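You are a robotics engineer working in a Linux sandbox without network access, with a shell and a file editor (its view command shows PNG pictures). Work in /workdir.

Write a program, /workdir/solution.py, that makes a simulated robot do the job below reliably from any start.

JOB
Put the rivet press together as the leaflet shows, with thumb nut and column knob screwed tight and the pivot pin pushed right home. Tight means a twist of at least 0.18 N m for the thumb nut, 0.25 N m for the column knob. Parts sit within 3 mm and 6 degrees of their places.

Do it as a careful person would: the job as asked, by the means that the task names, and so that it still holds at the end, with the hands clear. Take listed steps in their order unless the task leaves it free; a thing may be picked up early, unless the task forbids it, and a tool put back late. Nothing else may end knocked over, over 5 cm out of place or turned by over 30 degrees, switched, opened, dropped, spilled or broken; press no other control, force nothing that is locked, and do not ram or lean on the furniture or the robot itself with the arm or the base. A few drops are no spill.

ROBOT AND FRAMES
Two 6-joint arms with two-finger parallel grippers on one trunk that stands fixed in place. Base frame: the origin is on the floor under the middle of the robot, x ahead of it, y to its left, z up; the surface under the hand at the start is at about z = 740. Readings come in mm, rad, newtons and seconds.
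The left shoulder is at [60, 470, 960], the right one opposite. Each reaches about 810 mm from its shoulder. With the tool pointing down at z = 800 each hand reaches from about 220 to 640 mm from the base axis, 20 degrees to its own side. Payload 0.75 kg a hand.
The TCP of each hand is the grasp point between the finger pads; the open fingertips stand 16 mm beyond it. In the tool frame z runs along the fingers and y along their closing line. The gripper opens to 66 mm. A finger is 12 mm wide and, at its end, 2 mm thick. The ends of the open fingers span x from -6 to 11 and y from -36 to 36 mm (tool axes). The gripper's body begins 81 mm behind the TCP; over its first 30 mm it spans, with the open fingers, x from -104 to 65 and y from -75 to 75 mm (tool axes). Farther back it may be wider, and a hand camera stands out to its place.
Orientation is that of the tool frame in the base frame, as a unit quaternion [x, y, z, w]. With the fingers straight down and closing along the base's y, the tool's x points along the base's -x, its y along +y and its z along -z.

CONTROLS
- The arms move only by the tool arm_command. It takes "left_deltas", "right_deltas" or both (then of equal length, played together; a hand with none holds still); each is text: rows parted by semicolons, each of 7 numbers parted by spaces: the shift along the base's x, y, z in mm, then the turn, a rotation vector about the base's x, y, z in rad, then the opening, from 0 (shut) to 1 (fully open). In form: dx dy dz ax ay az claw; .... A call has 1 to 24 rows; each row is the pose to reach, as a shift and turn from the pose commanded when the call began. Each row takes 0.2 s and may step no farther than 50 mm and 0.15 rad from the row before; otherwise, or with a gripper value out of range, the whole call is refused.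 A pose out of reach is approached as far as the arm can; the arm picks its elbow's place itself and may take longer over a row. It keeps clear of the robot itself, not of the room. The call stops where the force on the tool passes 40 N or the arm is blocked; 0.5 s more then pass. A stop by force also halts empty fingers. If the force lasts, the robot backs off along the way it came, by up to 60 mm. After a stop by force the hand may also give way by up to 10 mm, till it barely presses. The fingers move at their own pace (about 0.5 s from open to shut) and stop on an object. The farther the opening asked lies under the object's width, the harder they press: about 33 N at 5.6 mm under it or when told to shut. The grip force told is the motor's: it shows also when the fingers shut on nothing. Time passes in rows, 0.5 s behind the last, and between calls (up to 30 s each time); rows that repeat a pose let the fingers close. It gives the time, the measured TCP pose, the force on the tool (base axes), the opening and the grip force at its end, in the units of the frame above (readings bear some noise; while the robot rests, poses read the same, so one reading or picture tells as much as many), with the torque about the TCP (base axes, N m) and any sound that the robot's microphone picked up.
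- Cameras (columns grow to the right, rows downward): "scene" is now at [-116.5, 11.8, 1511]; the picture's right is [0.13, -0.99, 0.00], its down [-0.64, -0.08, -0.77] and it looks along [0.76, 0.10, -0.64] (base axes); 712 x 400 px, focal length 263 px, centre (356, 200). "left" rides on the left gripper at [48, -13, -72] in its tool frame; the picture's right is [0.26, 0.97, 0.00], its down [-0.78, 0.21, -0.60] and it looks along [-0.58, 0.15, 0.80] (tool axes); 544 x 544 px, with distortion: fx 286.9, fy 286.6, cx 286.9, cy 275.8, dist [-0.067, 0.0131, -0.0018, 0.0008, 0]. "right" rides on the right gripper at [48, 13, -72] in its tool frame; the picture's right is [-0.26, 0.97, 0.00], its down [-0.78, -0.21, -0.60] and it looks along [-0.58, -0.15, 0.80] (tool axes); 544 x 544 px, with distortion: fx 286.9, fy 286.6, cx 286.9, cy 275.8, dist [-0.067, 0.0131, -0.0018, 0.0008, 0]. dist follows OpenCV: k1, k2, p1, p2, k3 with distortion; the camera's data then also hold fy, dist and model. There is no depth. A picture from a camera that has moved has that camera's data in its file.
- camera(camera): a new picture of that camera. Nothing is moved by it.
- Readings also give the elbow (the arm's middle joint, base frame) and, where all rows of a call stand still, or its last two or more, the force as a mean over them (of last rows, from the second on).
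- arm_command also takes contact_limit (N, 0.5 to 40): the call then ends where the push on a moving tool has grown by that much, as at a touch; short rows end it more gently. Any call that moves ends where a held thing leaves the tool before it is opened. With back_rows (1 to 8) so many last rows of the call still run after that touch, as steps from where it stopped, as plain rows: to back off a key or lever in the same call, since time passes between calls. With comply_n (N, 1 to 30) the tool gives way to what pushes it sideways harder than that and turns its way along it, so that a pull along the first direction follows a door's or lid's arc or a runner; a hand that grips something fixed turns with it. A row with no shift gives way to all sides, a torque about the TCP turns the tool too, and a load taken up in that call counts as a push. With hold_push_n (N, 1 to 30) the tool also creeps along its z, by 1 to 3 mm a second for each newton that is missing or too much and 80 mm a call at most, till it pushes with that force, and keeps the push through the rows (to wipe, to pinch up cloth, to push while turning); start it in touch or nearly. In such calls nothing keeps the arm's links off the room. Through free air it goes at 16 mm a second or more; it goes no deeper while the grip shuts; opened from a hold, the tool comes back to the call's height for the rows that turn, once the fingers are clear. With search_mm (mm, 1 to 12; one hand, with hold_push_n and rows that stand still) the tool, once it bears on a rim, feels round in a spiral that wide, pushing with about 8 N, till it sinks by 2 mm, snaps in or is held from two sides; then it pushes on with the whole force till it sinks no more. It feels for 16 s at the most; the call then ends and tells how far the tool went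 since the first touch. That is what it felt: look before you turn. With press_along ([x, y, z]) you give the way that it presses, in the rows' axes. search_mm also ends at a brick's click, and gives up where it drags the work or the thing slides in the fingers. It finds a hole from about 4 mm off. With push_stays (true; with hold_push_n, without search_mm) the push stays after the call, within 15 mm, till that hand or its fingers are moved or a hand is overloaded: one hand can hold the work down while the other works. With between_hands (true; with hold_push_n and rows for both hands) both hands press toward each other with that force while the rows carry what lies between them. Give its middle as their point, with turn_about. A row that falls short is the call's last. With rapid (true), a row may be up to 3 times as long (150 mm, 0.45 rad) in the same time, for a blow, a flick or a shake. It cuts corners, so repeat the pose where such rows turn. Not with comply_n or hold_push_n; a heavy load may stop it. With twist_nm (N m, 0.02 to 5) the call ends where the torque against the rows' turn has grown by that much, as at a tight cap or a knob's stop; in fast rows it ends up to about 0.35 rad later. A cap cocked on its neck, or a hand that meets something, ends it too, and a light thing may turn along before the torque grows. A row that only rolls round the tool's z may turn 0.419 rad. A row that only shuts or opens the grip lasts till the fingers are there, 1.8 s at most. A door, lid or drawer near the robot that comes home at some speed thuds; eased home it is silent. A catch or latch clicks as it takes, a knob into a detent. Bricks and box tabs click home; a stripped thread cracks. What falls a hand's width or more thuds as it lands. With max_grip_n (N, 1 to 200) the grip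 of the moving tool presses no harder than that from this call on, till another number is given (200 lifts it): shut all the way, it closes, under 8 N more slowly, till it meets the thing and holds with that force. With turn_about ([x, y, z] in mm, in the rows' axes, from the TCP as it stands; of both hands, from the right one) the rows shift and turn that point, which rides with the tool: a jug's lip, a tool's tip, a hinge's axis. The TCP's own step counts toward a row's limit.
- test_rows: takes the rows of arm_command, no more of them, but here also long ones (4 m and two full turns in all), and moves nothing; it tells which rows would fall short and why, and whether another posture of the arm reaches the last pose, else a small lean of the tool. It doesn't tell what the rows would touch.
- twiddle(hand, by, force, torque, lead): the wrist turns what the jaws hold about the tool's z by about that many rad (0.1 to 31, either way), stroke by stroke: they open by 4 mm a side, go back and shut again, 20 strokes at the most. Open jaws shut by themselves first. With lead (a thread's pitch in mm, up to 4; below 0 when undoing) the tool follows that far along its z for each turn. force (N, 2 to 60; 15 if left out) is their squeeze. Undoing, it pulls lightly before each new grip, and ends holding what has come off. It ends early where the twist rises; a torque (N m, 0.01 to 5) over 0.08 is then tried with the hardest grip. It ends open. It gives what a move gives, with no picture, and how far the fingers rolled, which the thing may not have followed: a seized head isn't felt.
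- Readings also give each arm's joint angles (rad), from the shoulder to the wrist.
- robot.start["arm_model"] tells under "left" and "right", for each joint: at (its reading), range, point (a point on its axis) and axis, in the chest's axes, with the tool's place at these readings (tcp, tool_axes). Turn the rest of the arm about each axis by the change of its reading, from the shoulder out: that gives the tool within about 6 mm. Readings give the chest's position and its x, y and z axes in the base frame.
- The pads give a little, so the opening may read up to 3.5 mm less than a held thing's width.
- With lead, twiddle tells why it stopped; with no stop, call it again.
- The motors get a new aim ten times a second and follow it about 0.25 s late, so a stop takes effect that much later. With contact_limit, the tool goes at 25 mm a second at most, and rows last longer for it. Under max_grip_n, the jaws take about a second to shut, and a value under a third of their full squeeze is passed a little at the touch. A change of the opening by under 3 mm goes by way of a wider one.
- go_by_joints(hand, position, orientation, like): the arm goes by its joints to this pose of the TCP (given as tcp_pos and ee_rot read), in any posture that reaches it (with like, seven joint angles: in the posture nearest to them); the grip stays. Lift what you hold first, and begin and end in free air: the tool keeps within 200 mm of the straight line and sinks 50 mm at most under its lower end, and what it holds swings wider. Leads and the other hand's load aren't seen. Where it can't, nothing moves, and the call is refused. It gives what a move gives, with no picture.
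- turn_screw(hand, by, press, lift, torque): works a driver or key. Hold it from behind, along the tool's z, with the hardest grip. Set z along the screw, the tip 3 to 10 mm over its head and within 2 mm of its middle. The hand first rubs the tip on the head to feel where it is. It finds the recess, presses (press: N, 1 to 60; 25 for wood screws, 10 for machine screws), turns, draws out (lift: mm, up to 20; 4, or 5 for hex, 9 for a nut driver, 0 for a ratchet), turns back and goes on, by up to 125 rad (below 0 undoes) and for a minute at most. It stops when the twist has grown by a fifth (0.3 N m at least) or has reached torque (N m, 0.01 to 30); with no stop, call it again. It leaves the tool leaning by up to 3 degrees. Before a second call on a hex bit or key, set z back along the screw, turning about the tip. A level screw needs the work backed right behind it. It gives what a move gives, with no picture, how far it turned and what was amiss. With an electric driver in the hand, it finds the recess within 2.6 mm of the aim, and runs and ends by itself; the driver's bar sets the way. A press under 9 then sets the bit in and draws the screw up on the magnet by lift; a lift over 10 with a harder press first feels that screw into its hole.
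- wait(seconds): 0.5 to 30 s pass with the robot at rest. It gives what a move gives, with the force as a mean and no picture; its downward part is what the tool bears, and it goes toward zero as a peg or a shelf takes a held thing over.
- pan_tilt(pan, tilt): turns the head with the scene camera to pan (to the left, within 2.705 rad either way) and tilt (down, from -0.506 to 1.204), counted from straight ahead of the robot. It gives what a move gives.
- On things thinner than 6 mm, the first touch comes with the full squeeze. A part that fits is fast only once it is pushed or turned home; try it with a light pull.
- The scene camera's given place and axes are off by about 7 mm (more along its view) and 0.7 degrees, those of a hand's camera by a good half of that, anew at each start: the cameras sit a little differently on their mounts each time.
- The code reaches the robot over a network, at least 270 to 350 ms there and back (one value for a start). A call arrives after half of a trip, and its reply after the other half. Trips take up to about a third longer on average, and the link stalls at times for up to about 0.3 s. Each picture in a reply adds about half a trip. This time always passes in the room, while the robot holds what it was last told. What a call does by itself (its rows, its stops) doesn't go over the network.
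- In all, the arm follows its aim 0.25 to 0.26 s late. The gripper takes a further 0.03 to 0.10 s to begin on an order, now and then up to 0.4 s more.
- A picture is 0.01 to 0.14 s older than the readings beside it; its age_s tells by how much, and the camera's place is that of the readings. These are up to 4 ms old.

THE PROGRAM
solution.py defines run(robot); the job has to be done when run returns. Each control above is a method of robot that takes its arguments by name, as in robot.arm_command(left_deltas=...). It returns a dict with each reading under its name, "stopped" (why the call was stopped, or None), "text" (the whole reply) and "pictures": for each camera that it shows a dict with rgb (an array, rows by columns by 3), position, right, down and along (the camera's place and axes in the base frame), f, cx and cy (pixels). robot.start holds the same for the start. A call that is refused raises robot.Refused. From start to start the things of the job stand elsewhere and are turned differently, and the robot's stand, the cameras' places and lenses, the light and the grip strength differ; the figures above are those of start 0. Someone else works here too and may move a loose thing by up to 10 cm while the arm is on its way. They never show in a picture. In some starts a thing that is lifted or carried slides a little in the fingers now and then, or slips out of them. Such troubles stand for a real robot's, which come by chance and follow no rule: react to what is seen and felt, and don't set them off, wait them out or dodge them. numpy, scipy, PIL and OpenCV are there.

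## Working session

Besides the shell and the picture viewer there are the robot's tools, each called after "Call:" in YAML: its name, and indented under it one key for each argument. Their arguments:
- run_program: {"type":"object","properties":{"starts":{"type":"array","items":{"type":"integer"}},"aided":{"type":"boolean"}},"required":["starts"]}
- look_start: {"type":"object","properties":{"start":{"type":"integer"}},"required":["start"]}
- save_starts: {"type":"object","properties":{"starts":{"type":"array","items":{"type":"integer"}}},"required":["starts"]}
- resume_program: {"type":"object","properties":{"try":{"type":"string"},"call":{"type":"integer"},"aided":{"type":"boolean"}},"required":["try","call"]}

Start 0 reads:
time: 0.0
left_tcp_pos: [334.7, 114.7, 993.4]
left_ee_rot: [0.001, 1.0, 0.006, -0.004]
left_ft_force: [-1.2, 0.4, 0.2]
left_torque: [-0.05, 0.0, 0.01]
left_finger_gap: 65.9
left_grasp_force: 0.1
left_joint angles: [0.913, 0.332, 0.0, 1.344, 0.0, 1.482, 0.911]
left_elbow: [153.9, 348.4, 1226.2]
right_tcp_pos: [317.0, -724.5, 974.0]
right_ee_rot: [0.001, 1.0, 0.012, -0.013]
right_ft_force: [0.0, -1.4, -0.1]
right_torque: [0.03, -0.01, 0.01]
right_finger_gap: 66.0
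right_grasp_force: 0.1
right_joint angles: [-0.78, 0.07, 0.0, 1.777, -0.002, 1.332, -0.78]
right_elbow: [116.0, -526.1, 1254.9]
chest position: [-0.1, -0.0, 959.9]
chest axes: [[1.0, 0.0, 0.0], [0.0, 1.0, 0.0], [0.0, 0.0, 1.0]]
head pan, tilt: [0.129, 0.698]
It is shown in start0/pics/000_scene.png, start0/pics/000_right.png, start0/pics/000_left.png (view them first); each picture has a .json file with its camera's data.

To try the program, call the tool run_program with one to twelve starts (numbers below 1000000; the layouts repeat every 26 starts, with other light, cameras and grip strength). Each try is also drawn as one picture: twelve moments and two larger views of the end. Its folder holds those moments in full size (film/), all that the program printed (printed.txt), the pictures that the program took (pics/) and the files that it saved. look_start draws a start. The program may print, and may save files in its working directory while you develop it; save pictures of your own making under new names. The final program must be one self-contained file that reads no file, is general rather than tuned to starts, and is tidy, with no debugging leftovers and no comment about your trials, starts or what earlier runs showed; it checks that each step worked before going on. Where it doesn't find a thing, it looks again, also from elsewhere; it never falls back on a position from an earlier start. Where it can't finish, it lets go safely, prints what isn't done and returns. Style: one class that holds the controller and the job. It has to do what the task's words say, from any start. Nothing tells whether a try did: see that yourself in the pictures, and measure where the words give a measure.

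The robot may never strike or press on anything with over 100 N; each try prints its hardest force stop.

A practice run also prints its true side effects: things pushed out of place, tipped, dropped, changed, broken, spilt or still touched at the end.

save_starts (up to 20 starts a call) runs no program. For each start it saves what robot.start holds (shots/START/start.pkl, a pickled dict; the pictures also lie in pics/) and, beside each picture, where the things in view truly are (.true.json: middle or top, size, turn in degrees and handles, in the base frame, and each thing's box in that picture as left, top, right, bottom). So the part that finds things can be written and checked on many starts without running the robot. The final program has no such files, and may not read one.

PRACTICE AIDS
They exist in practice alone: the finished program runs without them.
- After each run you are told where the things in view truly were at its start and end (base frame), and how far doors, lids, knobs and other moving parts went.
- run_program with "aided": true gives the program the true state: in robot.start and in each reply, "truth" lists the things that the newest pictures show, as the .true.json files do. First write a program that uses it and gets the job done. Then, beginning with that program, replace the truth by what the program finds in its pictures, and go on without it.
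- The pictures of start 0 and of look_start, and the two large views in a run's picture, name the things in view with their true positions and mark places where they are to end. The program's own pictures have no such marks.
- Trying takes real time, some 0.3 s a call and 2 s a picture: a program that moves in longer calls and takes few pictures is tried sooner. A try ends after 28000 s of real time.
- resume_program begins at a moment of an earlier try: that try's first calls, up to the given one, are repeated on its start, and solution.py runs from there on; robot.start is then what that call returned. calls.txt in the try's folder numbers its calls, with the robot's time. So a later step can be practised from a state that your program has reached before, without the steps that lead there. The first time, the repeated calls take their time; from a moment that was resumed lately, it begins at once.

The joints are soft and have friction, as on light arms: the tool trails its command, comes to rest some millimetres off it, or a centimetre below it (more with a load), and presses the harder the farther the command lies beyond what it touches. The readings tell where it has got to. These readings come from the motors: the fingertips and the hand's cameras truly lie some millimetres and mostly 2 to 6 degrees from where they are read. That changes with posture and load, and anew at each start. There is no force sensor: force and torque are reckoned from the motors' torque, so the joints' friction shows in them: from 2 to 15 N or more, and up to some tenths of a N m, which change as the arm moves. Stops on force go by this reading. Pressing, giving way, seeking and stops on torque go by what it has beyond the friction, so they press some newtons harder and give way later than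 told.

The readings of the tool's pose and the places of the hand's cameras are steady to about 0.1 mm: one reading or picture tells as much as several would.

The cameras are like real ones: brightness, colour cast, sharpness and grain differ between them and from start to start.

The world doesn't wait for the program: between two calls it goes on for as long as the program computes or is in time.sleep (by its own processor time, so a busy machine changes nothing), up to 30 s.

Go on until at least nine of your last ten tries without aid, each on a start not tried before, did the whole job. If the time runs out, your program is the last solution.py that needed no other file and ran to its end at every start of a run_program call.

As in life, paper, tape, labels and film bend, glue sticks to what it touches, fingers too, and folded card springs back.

```bash
cd /workdir; ls -laR . | head -50; cat start0/pics/*.json; nproc; free -g; python3 -c "import numpy, scipy, cv2, PIL; print(numpy.__version__, scipy.__version__, cv2.__version__, PIL.__version__)"; python3 --version
```

```text
.:
total 16
drwxr-xr-x  4 agent agent 4096 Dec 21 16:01 .
drwxr-xr-x 22 root  root  4096 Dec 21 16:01 ..
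drwxr-xr-x  2 agent agent 4096 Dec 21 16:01 pics
drwxr-xr-x  3 agent agent 4096 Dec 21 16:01 start0

./pics:
total 8
drwxr-xr-x 2 agent agent 4096 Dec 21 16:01 .
drwxr-xr-x 4 agent agent 4096 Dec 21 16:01 ..

./start0:
total 12
drwxr-xr-x 3 agent agent 4096 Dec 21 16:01 .
drwxr-xr-x 4 agent agent 4096 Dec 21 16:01 ..
drwxr-xr-x 2 agent agent 4096 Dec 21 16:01 pics

./start0/pics:
total 988
drwxr-xr-x 2 agent agent   4096 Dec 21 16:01 .
drwxr-xr-x 3 agent agent   4096 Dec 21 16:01 ..
-rw-r--r-- 1 agent agent    274 Jan  1  1970 000_left.json
-rw-r--r-- 1 agent agent 359668 Jan  1  1970 000_left.png
-rw-r--r-- 1 agent agent    274 Jan  1  1970 000_right.json
-rw-r--r-- 1 agent agent 278596 Jan  1  1970 000_right.png
-rw-r--r-- 1 agent agent    195 Jan  1  1970 000_scene.json
-rw-r--r-- 1 agent agent 347110 Jan  1  1970 000_scene.png
{"position": [286.8, 100.5, 1065.5], "right": [-0.2539, 0.9672, 0.0128], "down": [0.7801, 0.1969, 0.5938], "along": [0.5718, 0.1608, -0.8045], "f": 286.9, "cx": 286.9, "cy": 275.8, "fy": 286.6, "dist": [-0.067, 0.0131, -0.0018, 0.0008, 0], "model": "radial", "age_s": 0.043}{"position": [271.5, -713.4, 1047.2], "right": [0.2582, 0.966, 0.0175], "down": [0.7895, -0.2213, 0.5725], "along": [0.5569, -0.134, -0.8198], "f": 286.9, "cx": 286.9, "cy": 275.8, "fy": 286.6, "dist": [-0.067, 0.0131, -0.0018, 0.0008, 0], "model": "radial", "age_s": 0.025}{"position": [-116.5, 11.8, 1511.0], "right": [0.129, -0.9917, 0.0], "down": [-0.6371, -0.0829, -0.7663], "along": [0.7599, 0.0988, -0.6425], "f": 263.1, "cx": 356.0, "cy": 200.0, "age_s": 0.039}2
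               total        used        free      shared  buff/cache   available
Mem:               3           0           3           0           0           3
Swap:              0           0           0
2.3.5 1.16.1 4.12.0 12.3.0
Python 3.13.15
```

View /workdir/start0/pics/000_scene.png

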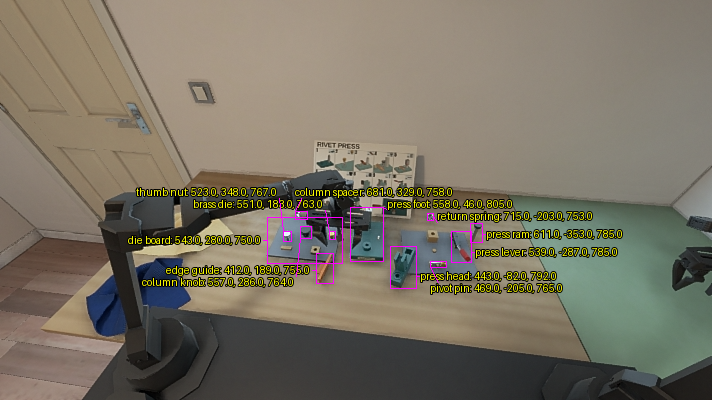

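View /workdir/start0/pics/000_right.png

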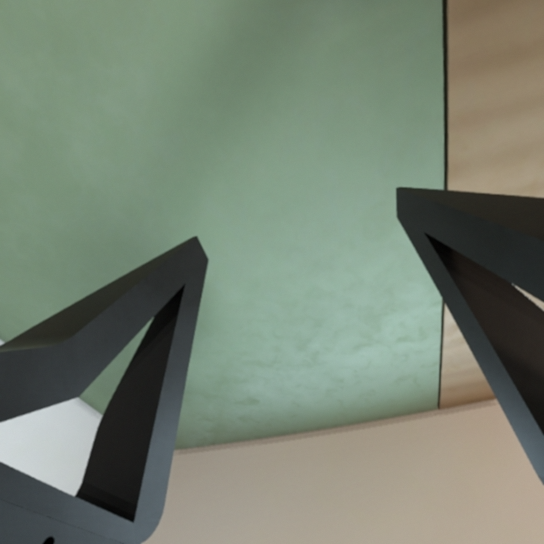

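View /workdir/start0/pics/000_left.png

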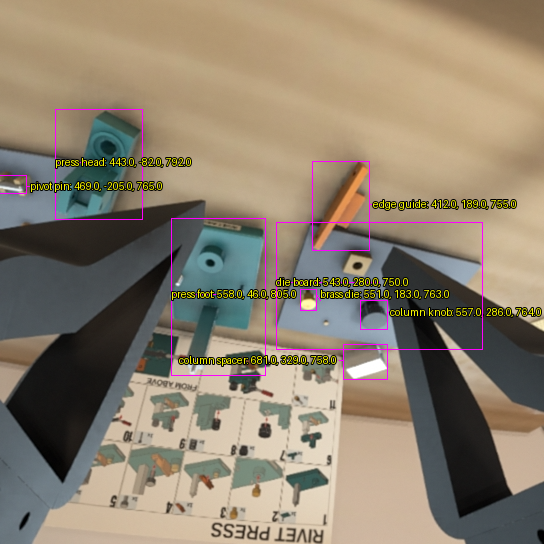

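Call:
save_starts:
  starts: [0,1,2,3,4,5,6,7,8,9,10,11,12]

```text
shots/0: start.pkl, pics/000_scene.true.json, pics/000_right.true.json, pics/000_left.true.json
shots/1: start.pkl, pics/000_scene.true.json, pics/000_right.true.json, pics/000_left.true.json
shots/2: start.pkl, pics/000_scene.true.json, pics/000_right.true.json, pics/000_left.true.json
shots/3: start.pkl, pics/000_scene.true.json, pics/000_right.true.json, pics/000_left.true.json
shots/4: start.pkl, pics/000_scene.true.json, pics/000_right.true.json, pics/000_left.true.json
shots/5: start.pkl, pics/000_scene.true.json, pics/000_right.true.json, pics/000_left.true.json
shots/6: start.pkl, pics/000_scene.true.json, pics/000_right.true.json, pics/000_left.true.json
shots/7: start.pkl, pics/000_scene.true.json, pics/000_right.true.json, pics/000_left.true.json
shots/8: start.pkl, pics/000_scene.true.json, pics/000_right.true.json, pics/000_left.true.json
shots/9: start.pkl, pics/000_scene.true.json, pics/000_right.true.json, pics/000_left.true.json
shots/10: start.pkl, pics/000_scene.true.json, pics/000_right.true.json, pics/000_left.true.json
shots/11: start.pkl, pics/000_scene.true.json, pics/000_right.true.json, pics/000_left.true.json
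shots/12: start.pkl, pics/000_scene.true.json, pics/000_right.true.json, pics/000_left.true.json
```

Call:
look_start:
  start: 1

```text
time: 0.0
left_tcp_pos: [313.7, 164.8, 1052.2]
left_ee_rot: [0.0, 1.0, 0.004, -0.004]
left_ft_force: [-0.1, 0.2, 0.1]
left_torque: [0.02, 0.03, 0.0]
left_finger_gap: 65.9
left_grasp_force: 0.1
left_joint angles: [0.878, 0.134, 0.0, 1.429, 0.0, 1.59, 0.876]
left_elbow: [120.5, 393.7, 1250.8]
right_tcp_pos: [332.4, -123.0, 1051.6]
right_ee_rot: [-0.001, 1.0, -0.004, -0.004]
right_ft_force: [0.1, -0.6, -0.3]
right_torque: [0.01, -0.01, 0.0]
right_finger_gap: 65.8
right_grasp_force: 0.1
right_joint angles: [0.904, 0.295, 0.0, 1.204, 0.002, 1.655, 0.902]
right_elbow: [150.1, -358.9, 1231.0]
chest position: [0.1, 0.1, 959.8]
chest axes: [[1.0, 0.0004, 0.0], [-0.0004, 1.0, 0.0], [0.0, 0.0, 1.0]]
head pan, tilt: [-0.019, 0.764]
pictures: runs/002_start1/pics/000_scene.png, runs/002_start1/pics/000_right.png, runs/002_start1/pics/000_left.png
```

```bash
cd /workdir; ls -R shots/0 runs; cat shots/0/pics/000_scene.true.json; echo; cat shots/0/pics/000_left.true.json; python3 -c "
import pickle
d=pickle.load(open('shots/0/start.pkl','rb'))
for k,v in d.items():
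    if k=='pictures':
        for c,p in v.items(): print(c,{a:(b.shape if hasattr(b,'shape') and a=='rgb' else b) for a,b in p.items()})
    else: print(k,repr(v))
"
```

```text
runs:
002_start1

runs/002_start1:
pics

runs/002_start1/pics:
000_left.json
000_left.png
000_right.json
000_right.png
000_scene.json
000_scene.png

shots/0:
pics
start.pkl

shots/0/pics:
000_left.json
000_left.png
000_left.true.json
000_right.json
000_right.png
000_right.true.json
000_scene.json
000_scene.png
000_scene.true.json
{"time_s": 0.0, "things": [{"name": "press foot", "centre": [558.0, 46.0, 805.0], "size": [120.0, 180.0, 130.0], "yaw": -87.0, "tilt": 0, "foot_top_z": [740.0, 870.0], "box": [350, 207, 383, 261]}, {"name": "brass die", "centre": [551.0, 183.0, 763.0], "size": [22.0, 22.0, 28.0], "yaw": -145.0, "tilt": 0, "foot_top_z": [749.0, 777.0], "box": [329, 231, 335, 239]}, {"name": "edge guide", "centre": [412.0, 189.0, 755.0], "size": [106.0, 28.0, 32.0], "yaw": 169.0, "tilt": 90, "foot_top_z": [738.0, 772.0], "box": [316, 253, 333, 283]}, {"name": "column spacer", "centre": [681.0, 329.0, 758.0], "size": [36.0, 36.0, 64.0], "yaw": 10.0, "tilt": 90, "foot_top_z": [740.0, 776.0], "box": [295, 211, 307, 219]}, {"name": "press head", "centre": [443.0, -82.0, 792.0], "size": [36.0, 146.0, 87.0], "yaw": -112.0, "tilt": 11, "foot_top_z": [740.0, 843.0], "box": [390, 246, 416, 288]}, {"name": "return spring", "centre": [715.0, -203.0, 753.0], "size": [22.0, 22.0, 27.0], "yaw": -27.0, "tilt": 0, "foot_top_z": [740.0, 767.0], "box": [427, 213, 433, 220]}, {"name": "press ram", "centre": [611.0, -353.0, 785.0], "size": [25.0, 25.0, 90.0], "yaw": -24.0, "tilt": 0, "foot_top_z": [740.0, 830.0], "box": [470, 223, 482, 242]}, {"name": "press lever", "centre": [539.0, -287.0, 785.0], "size":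 [18.0, 164.0, 73.0], "yaw": -87.0, "tilt": 0, "foot_top_z": [749.0, 822.0], "box": [451, 231, 471, 262]}, {"name": "pivot pin", "centre": [469.0, -205.0, 765.0], "size": [18.0, 18.0, 54.0], "yaw": 165.0, "tilt": 90, "foot_top_z": [756.0, 774.0], "box": [430, 261, 446, 267]}, {"name": "thumb nut", "centre": [523.0, 348.0, 767.0], "size": [27.0, 27.0, 36.0], "yaw": -97.0, "tilt": 0, "foot_top_z": [749.0, 785.0], "box": [283, 231, 291, 241]}, {"name": "column knob", "centre": [557.0, 286.0, 764.0], "size": [38.0, 38.0, 30.0], "yaw": 172.0, "tilt": 0, "foot_top_z": [749.0, 779.0], "box": [300, 226, 311, 238]}, {"name": "die board", "centre": [543.0, 280.0, 750.0], "size": [250.0, 200.0, 21.0], "yaw": -90.0, "tilt": 0, "foot_top_z": [740.0, 761.0], "box": [267, 217, 342, 263]}]}
{"time_s": 0.0, "things": [{"name": "press foot", "centre": [558.0, 46.0, 805.0], "size": [120.0, 180.0, 130.0], "yaw": -87.0, "tilt": 0, "foot_top_z": [740.0, 870.0], "box": [171, 218, 265, 375]}, {"name": "brass die", "centre": [551.0, 183.0, 763.0], "size": [22.0, 22.0, 28.0], "yaw": -145.0, "tilt": 0, "foot_top_z": [749.0, 777.0], "box": [300, 289, 316, 310]}, {"name": "edge guide", "centre": [412.0, 189.0, 755.0], "size": [106.0, 28.0, 32.0], "yaw": 169.0, "tilt": 90, "foot_top_z": [738.0, 772.0], "box": [312, 161, 369, 250]}, {"name": "column spacer", "centre": [681.0, 329.0, 758.0], "size": [36.0, 36.0, 64.0], "yaw": 10.0, "tilt": 90, "foot_top_z": [740.0, 776.0], "box": [343, 344, 387, 379]}, {"name": "press head", "centre": [443.0, -82.0, 792.0], "size": [36.0, 146.0, 87.0], "yaw": -112.0, "tilt": 11, "foot_top_z": [740.0, 843.0], "box": [55, 109, 142, 219]}, {"name": "return spring", "centre": [715.0, -203.0, 753.0], "size": [22.0, 22.0, 27.0], "yaw": -27.0, "tilt": 0, "foot_top_z": [740.0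, 767.0]}, {"name": "press ram", "centre": [611.0, -353.0, 785.0], "size": [25.0, 25.0, 90.0], "yaw": -24.0, "tilt": 0, "foot_top_z": [740.0, 830.0]}, {"name": "press lever", "centre": [539.0, -287.0, 785.0], "size": [18.0, 164.0, 73.0], "yaw": -87.0, "tilt": 0, "foot_top_z": [749.0, 822.0]}, {"name": "pivot pin", "centre": [469.0, -205.0, 765.0], "size": [18.0, 18.0, 54.0], "yaw": 165.0, "tilt": 90, "foot_top_z": [756.0, 774.0], "box": [-8, 175, 26, 193]}, {"name": "thumb nut", "centre": [523.0, 348.0, 767.0], "size": [27.0, 27.0, 36.0], "yaw": -97.0, "tilt": 0, "foot_top_z": [749.0, 785.0]}, {"name": "column knob", "centre": [557.0, 286.0, 764.0], "size": [38.0, 38.0, 30.0], "yaw": 172.0, "tilt": 0, "foot_top_z": [749.0, 779.0], "box": [360, 300, 387, 329]}, {"name": "die board", "centre": [543.0, 280.0, 750.0], "size": [250.0, 200.0, 21.0], "yaw": -90.0, "tilt": 0, "foot_top_z": [740.0, 761.0], "box": [276, 222, 482, 349]}]}stopped None
text 'time: 0.0\nleft_tcp_pos: [334.7, 114.7, 993.4]\nleft_ee_rot: [0.001, 1.0, 0.006, -0.004]\nleft_ft_force: [-1.2, 0.4, 0.2]\nleft_torque: [-0.05, 0.0, 0.01]\nleft_finger_gap: 65.9\nleft_grasp_force: 0.1\nleft_joint angles: [0.913, 0.332, 0.0, 1.344, 0.0, 1.482, 0.911]\nleft_elbow: [153.9, 348.4, 1226.2]\nright_tcp_pos: [317.0, -724.5, 974.0]\nright_ee_rot: [0.001, 1.0, 0.012, -0.013]\nright_ft_force: [0.0, -1.4, -0.1]\nright_torque: [0.03, -0.01, 0.01]\nright_finger_gap: 66.0\nright_grasp_force: 0.1\nright_joint angles: [-0.78, 0.07, 0.0, 1.777, -0.002, 1.332, -0.78]\nright_elbow: [116.0, -526.1, 1254.9]\nchest position: [-0.1, -0.0, 959.9]\nchest axes: [[1.0, 0.0, 0.0], [0.0, 1.0, 0.0], [0.0, 0.0, 1.0]]\nhead pan, tilt: [0.129, 0.698]'
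time 0.0
left_tcp_pos [334.7, 114.7, 993.4]
left_ee_rot [0.001, 1.0, 0.006, -0.004]
left_ft_force [-1.2, 0.4, 0.2]
left_torque [-0.05, 0.0, 0.01]
left_finger_gap 65.9
left_grasp_force 0.1
left_joint angles [0.913, 0.332, 0.0, 1.344, 0.0, 1.482, 0.911]
left_elbow [153.9, 348.4, 1226.2]
right_tcp_pos [317.0, -724.5, 974.0]
right_ee_rot [0.001, 1.0, 0.012, -0.013]
right_ft_force [0.0, -1.4, -0.1]
right_torque [0.03, -0.01, 0.01]
right_finger_gap 66.0
right_grasp_force 0.1
right_joint angles [-0.78, 0.07, 0.0, 1.777, -0.002, 1.332, -0.78]
right_elbow [116.0, -526.1, 1254.9]
chest position [-0.1, -0.0, 959.9]
chest axes [[1.0, 0.0, 0.0], [0.0, 1.0, 0.0], [0.0, 0.0, 1.0]]
head pan, tilt [0.129, 0.698]
scene {'position': array([-116.5,   11.8, 1511. ]), 'right': array([ 0.129 , -0.9917,  0.    ]), 'down': array([-0.6371, -0.0829, -0.7663]), 'along': array([ 0.7599,  0.0988, -0.6425]), 'f': 263.1, 'cx': 356.0, 'cy': 200.0, 'age_s': 0.039, 'rgb': (400, 712, 3)}
right {'position': array([ 271.5, -713.4, 1047.2]), 'right': array([0.2582, 0.966 , 0.0175]), 'down': array([ 0.7895, -0.2213,  0.5725]), 'along': array([ 0.5569, -0.134 , -0.8198]), 'f': 286.9, 'cx': 286.9, 'cy': 275.8, 'fy': 286.6, 'dist': array([-0.067 ,  0.0131, -0.0018,  0.0008,  0.    ]), 'model': 'radial', 'age_s': 0.025, 'rgb': (544, 544, 3)}
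left {'position': array([ 286.8,  100.5, 1065.5]), 'right': array([-0.2539,  0.9672,  0.0128]), 'down': array([0.7801, 0.1969, 0.5938]), 'along': array([ 0.5718,  0.1608, -0.8045]), 'f': 286.9, 'cx': 286.9, 'cy': 275.8, 'fy': 286.6, 'dist': array([-0.067 ,  0.0131, -0.0018,  0.0008,  0.    ]), 'model': 'radial', 'age_s': 0.043, 'rgb': (544, 544, 3)}
arm_model {'left': {'at': [0.91298, 0.33144, 0.0, 1.3446, 0.0, 1.48126, 0.91036], 'range': [[-3.05433, 3.05433], [-1.81514, 1.22173], [0.0, 0.0], [0.03491, 3.10669], [-3.05433, 3.05433], [-1.8326, 2.19911], [-3.05433, 3.05433]], 'point': [[60.0, 470.0, -48.0], [60.0, 470.0, 0.0], [60.0, 470.0, 0.0], [154.1, 348.2, 264.3], [275.7, 190.8, 243.3], [336.5, 112.1, 232.8], [335.5, 113.4, 128.1]], 'axis': [[0.0, 0.0, -1.0], [0.7914, 0.6114, 0.0], [0.0, 0.0, 0.0], [0.7914, 0.6114, 0.0], [-0.608, 0.787, 0.105], [0.7914, 0.6114, -0.0001], [0.0096, -0.0123, 0.9999]], 'slides': [False, False, False, False, False, False, False], 'tcp': [334.7, 114.6, 33.1], 'tool_axes': [[-1.0, 0.0018, 0.0088], [0.0019, 0.9999, 0.0123], [-0.0088, 0.0123, -0.9999]]}, 'right': {'at': [-0.78034, 0.06964, 0.0, 1.77709, -0.00105, 1.33151, -0.77946], 'range': [[-3.05433, 3.05433], [-1.81514, 1.22173], [0.0, 0.0], [0.03491, 3.10669], [-3.05433, 3.05433], [-1.8326, 2.19911], [-3.05433, 3.05433]], 'point': [[60.0, -470.0, -48.1], [60.0, -470.0, 0.0], [60.0, -470.0, 0.0], [117.0, -526.5, 295.1], [253.8, -661.9, 240.7], [322.2, -729.6, 213.4], [319.4, -727.0, 108.7]], 'axis': [[0.0, 0.0, 1.0], [0.7036, 0.7106, 0.0], [0.0, 0.0, 0.0], [0.7036, 0.7106, 0.0], [0.6838, -0.677, -0.2724], [0.7034, 0.7108, -0.001], [-0.0268, 0.025, -0.9993]], 'slides': [False, False, False, False, False, False, False], 'tcp': [316.9, -724.6, 13.8], 'tool_axes': [[-0.9997, 0.0012, 0.026], [0.0018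, 0.9997, 0.025], [-0.026, 0.025, -0.9993]]}}
```

View /workdir/runs/002_start1/pics/000_scene.png

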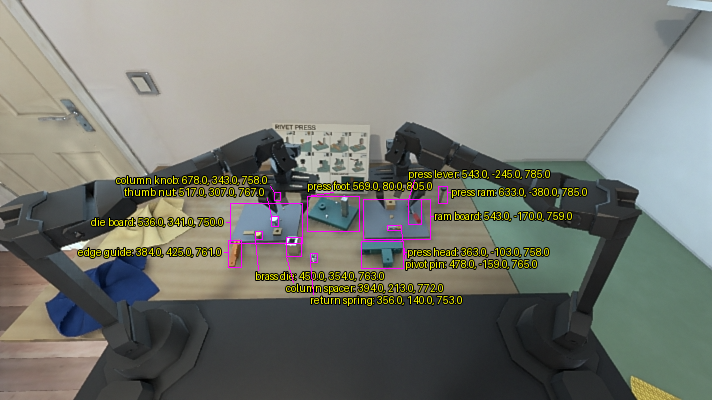

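View /workdir/runs/002_start1/pics/000_left.png

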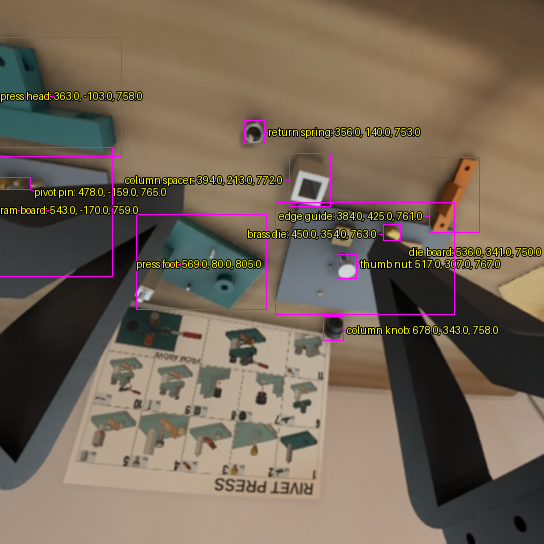

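View /workdir/runs/002_start1/pics/000_right.png

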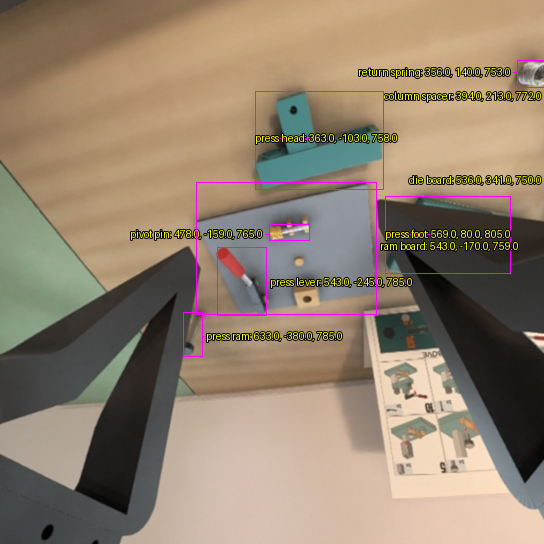

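Call:
save_starts:
  starts: [13,14,15,16,17,18,19,20,21,22,23,24,25]

```text
shots/13: start.pkl, pics/000_scene.true.json, pics/000_right.true.json, pics/000_left.true.json
shots/14: start.pkl, pics/000_scene.true.json, pics/000_right.true.json, pics/000_left.true.json
shots/15: start.pkl, pics/000_scene.true.json, pics/000_right.true.json, pics/000_left.true.json
shots/16: start.pkl, pics/000_scene.true.json, pics/000_right.true.json, pics/000_left.true.json
shots/17: start.pkl, pics/000_scene.true.json, pics/000_right.true.json, pics/000_left.true.json
shots/18: start.pkl, pics/000_scene.true.json, pics/000_right.true.json, pics/000_left.true.json
shots/19: start.pkl, pics/000_scene.true.json, pics/000_right.true.json, pics/000_left.true.json
shots/20: start.pkl, pics/000_scene.true.json, pics/000_right.true.json, pics/000_left.true.json
shots/21: start.pkl, pics/000_scene.true.json, pics/000_right.true.json, pics/000_left.true.json
shots/22: start.pkl, pics/000_scene.true.json, pics/000_right.true.json, pics/000_left.true.json
shots/23: start.pkl, pics/000_scene.true.json, pics/000_right.true.json, pics/000_left.true.json
shots/24: start.pkl, pics/000_scene.true.json, pics/000_right.true.json, pics/000_left.true.json
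shots/25: start.pkl, pics/000_scene.true.json, pics/000_right.true.json, pics/000_left.true.json
```

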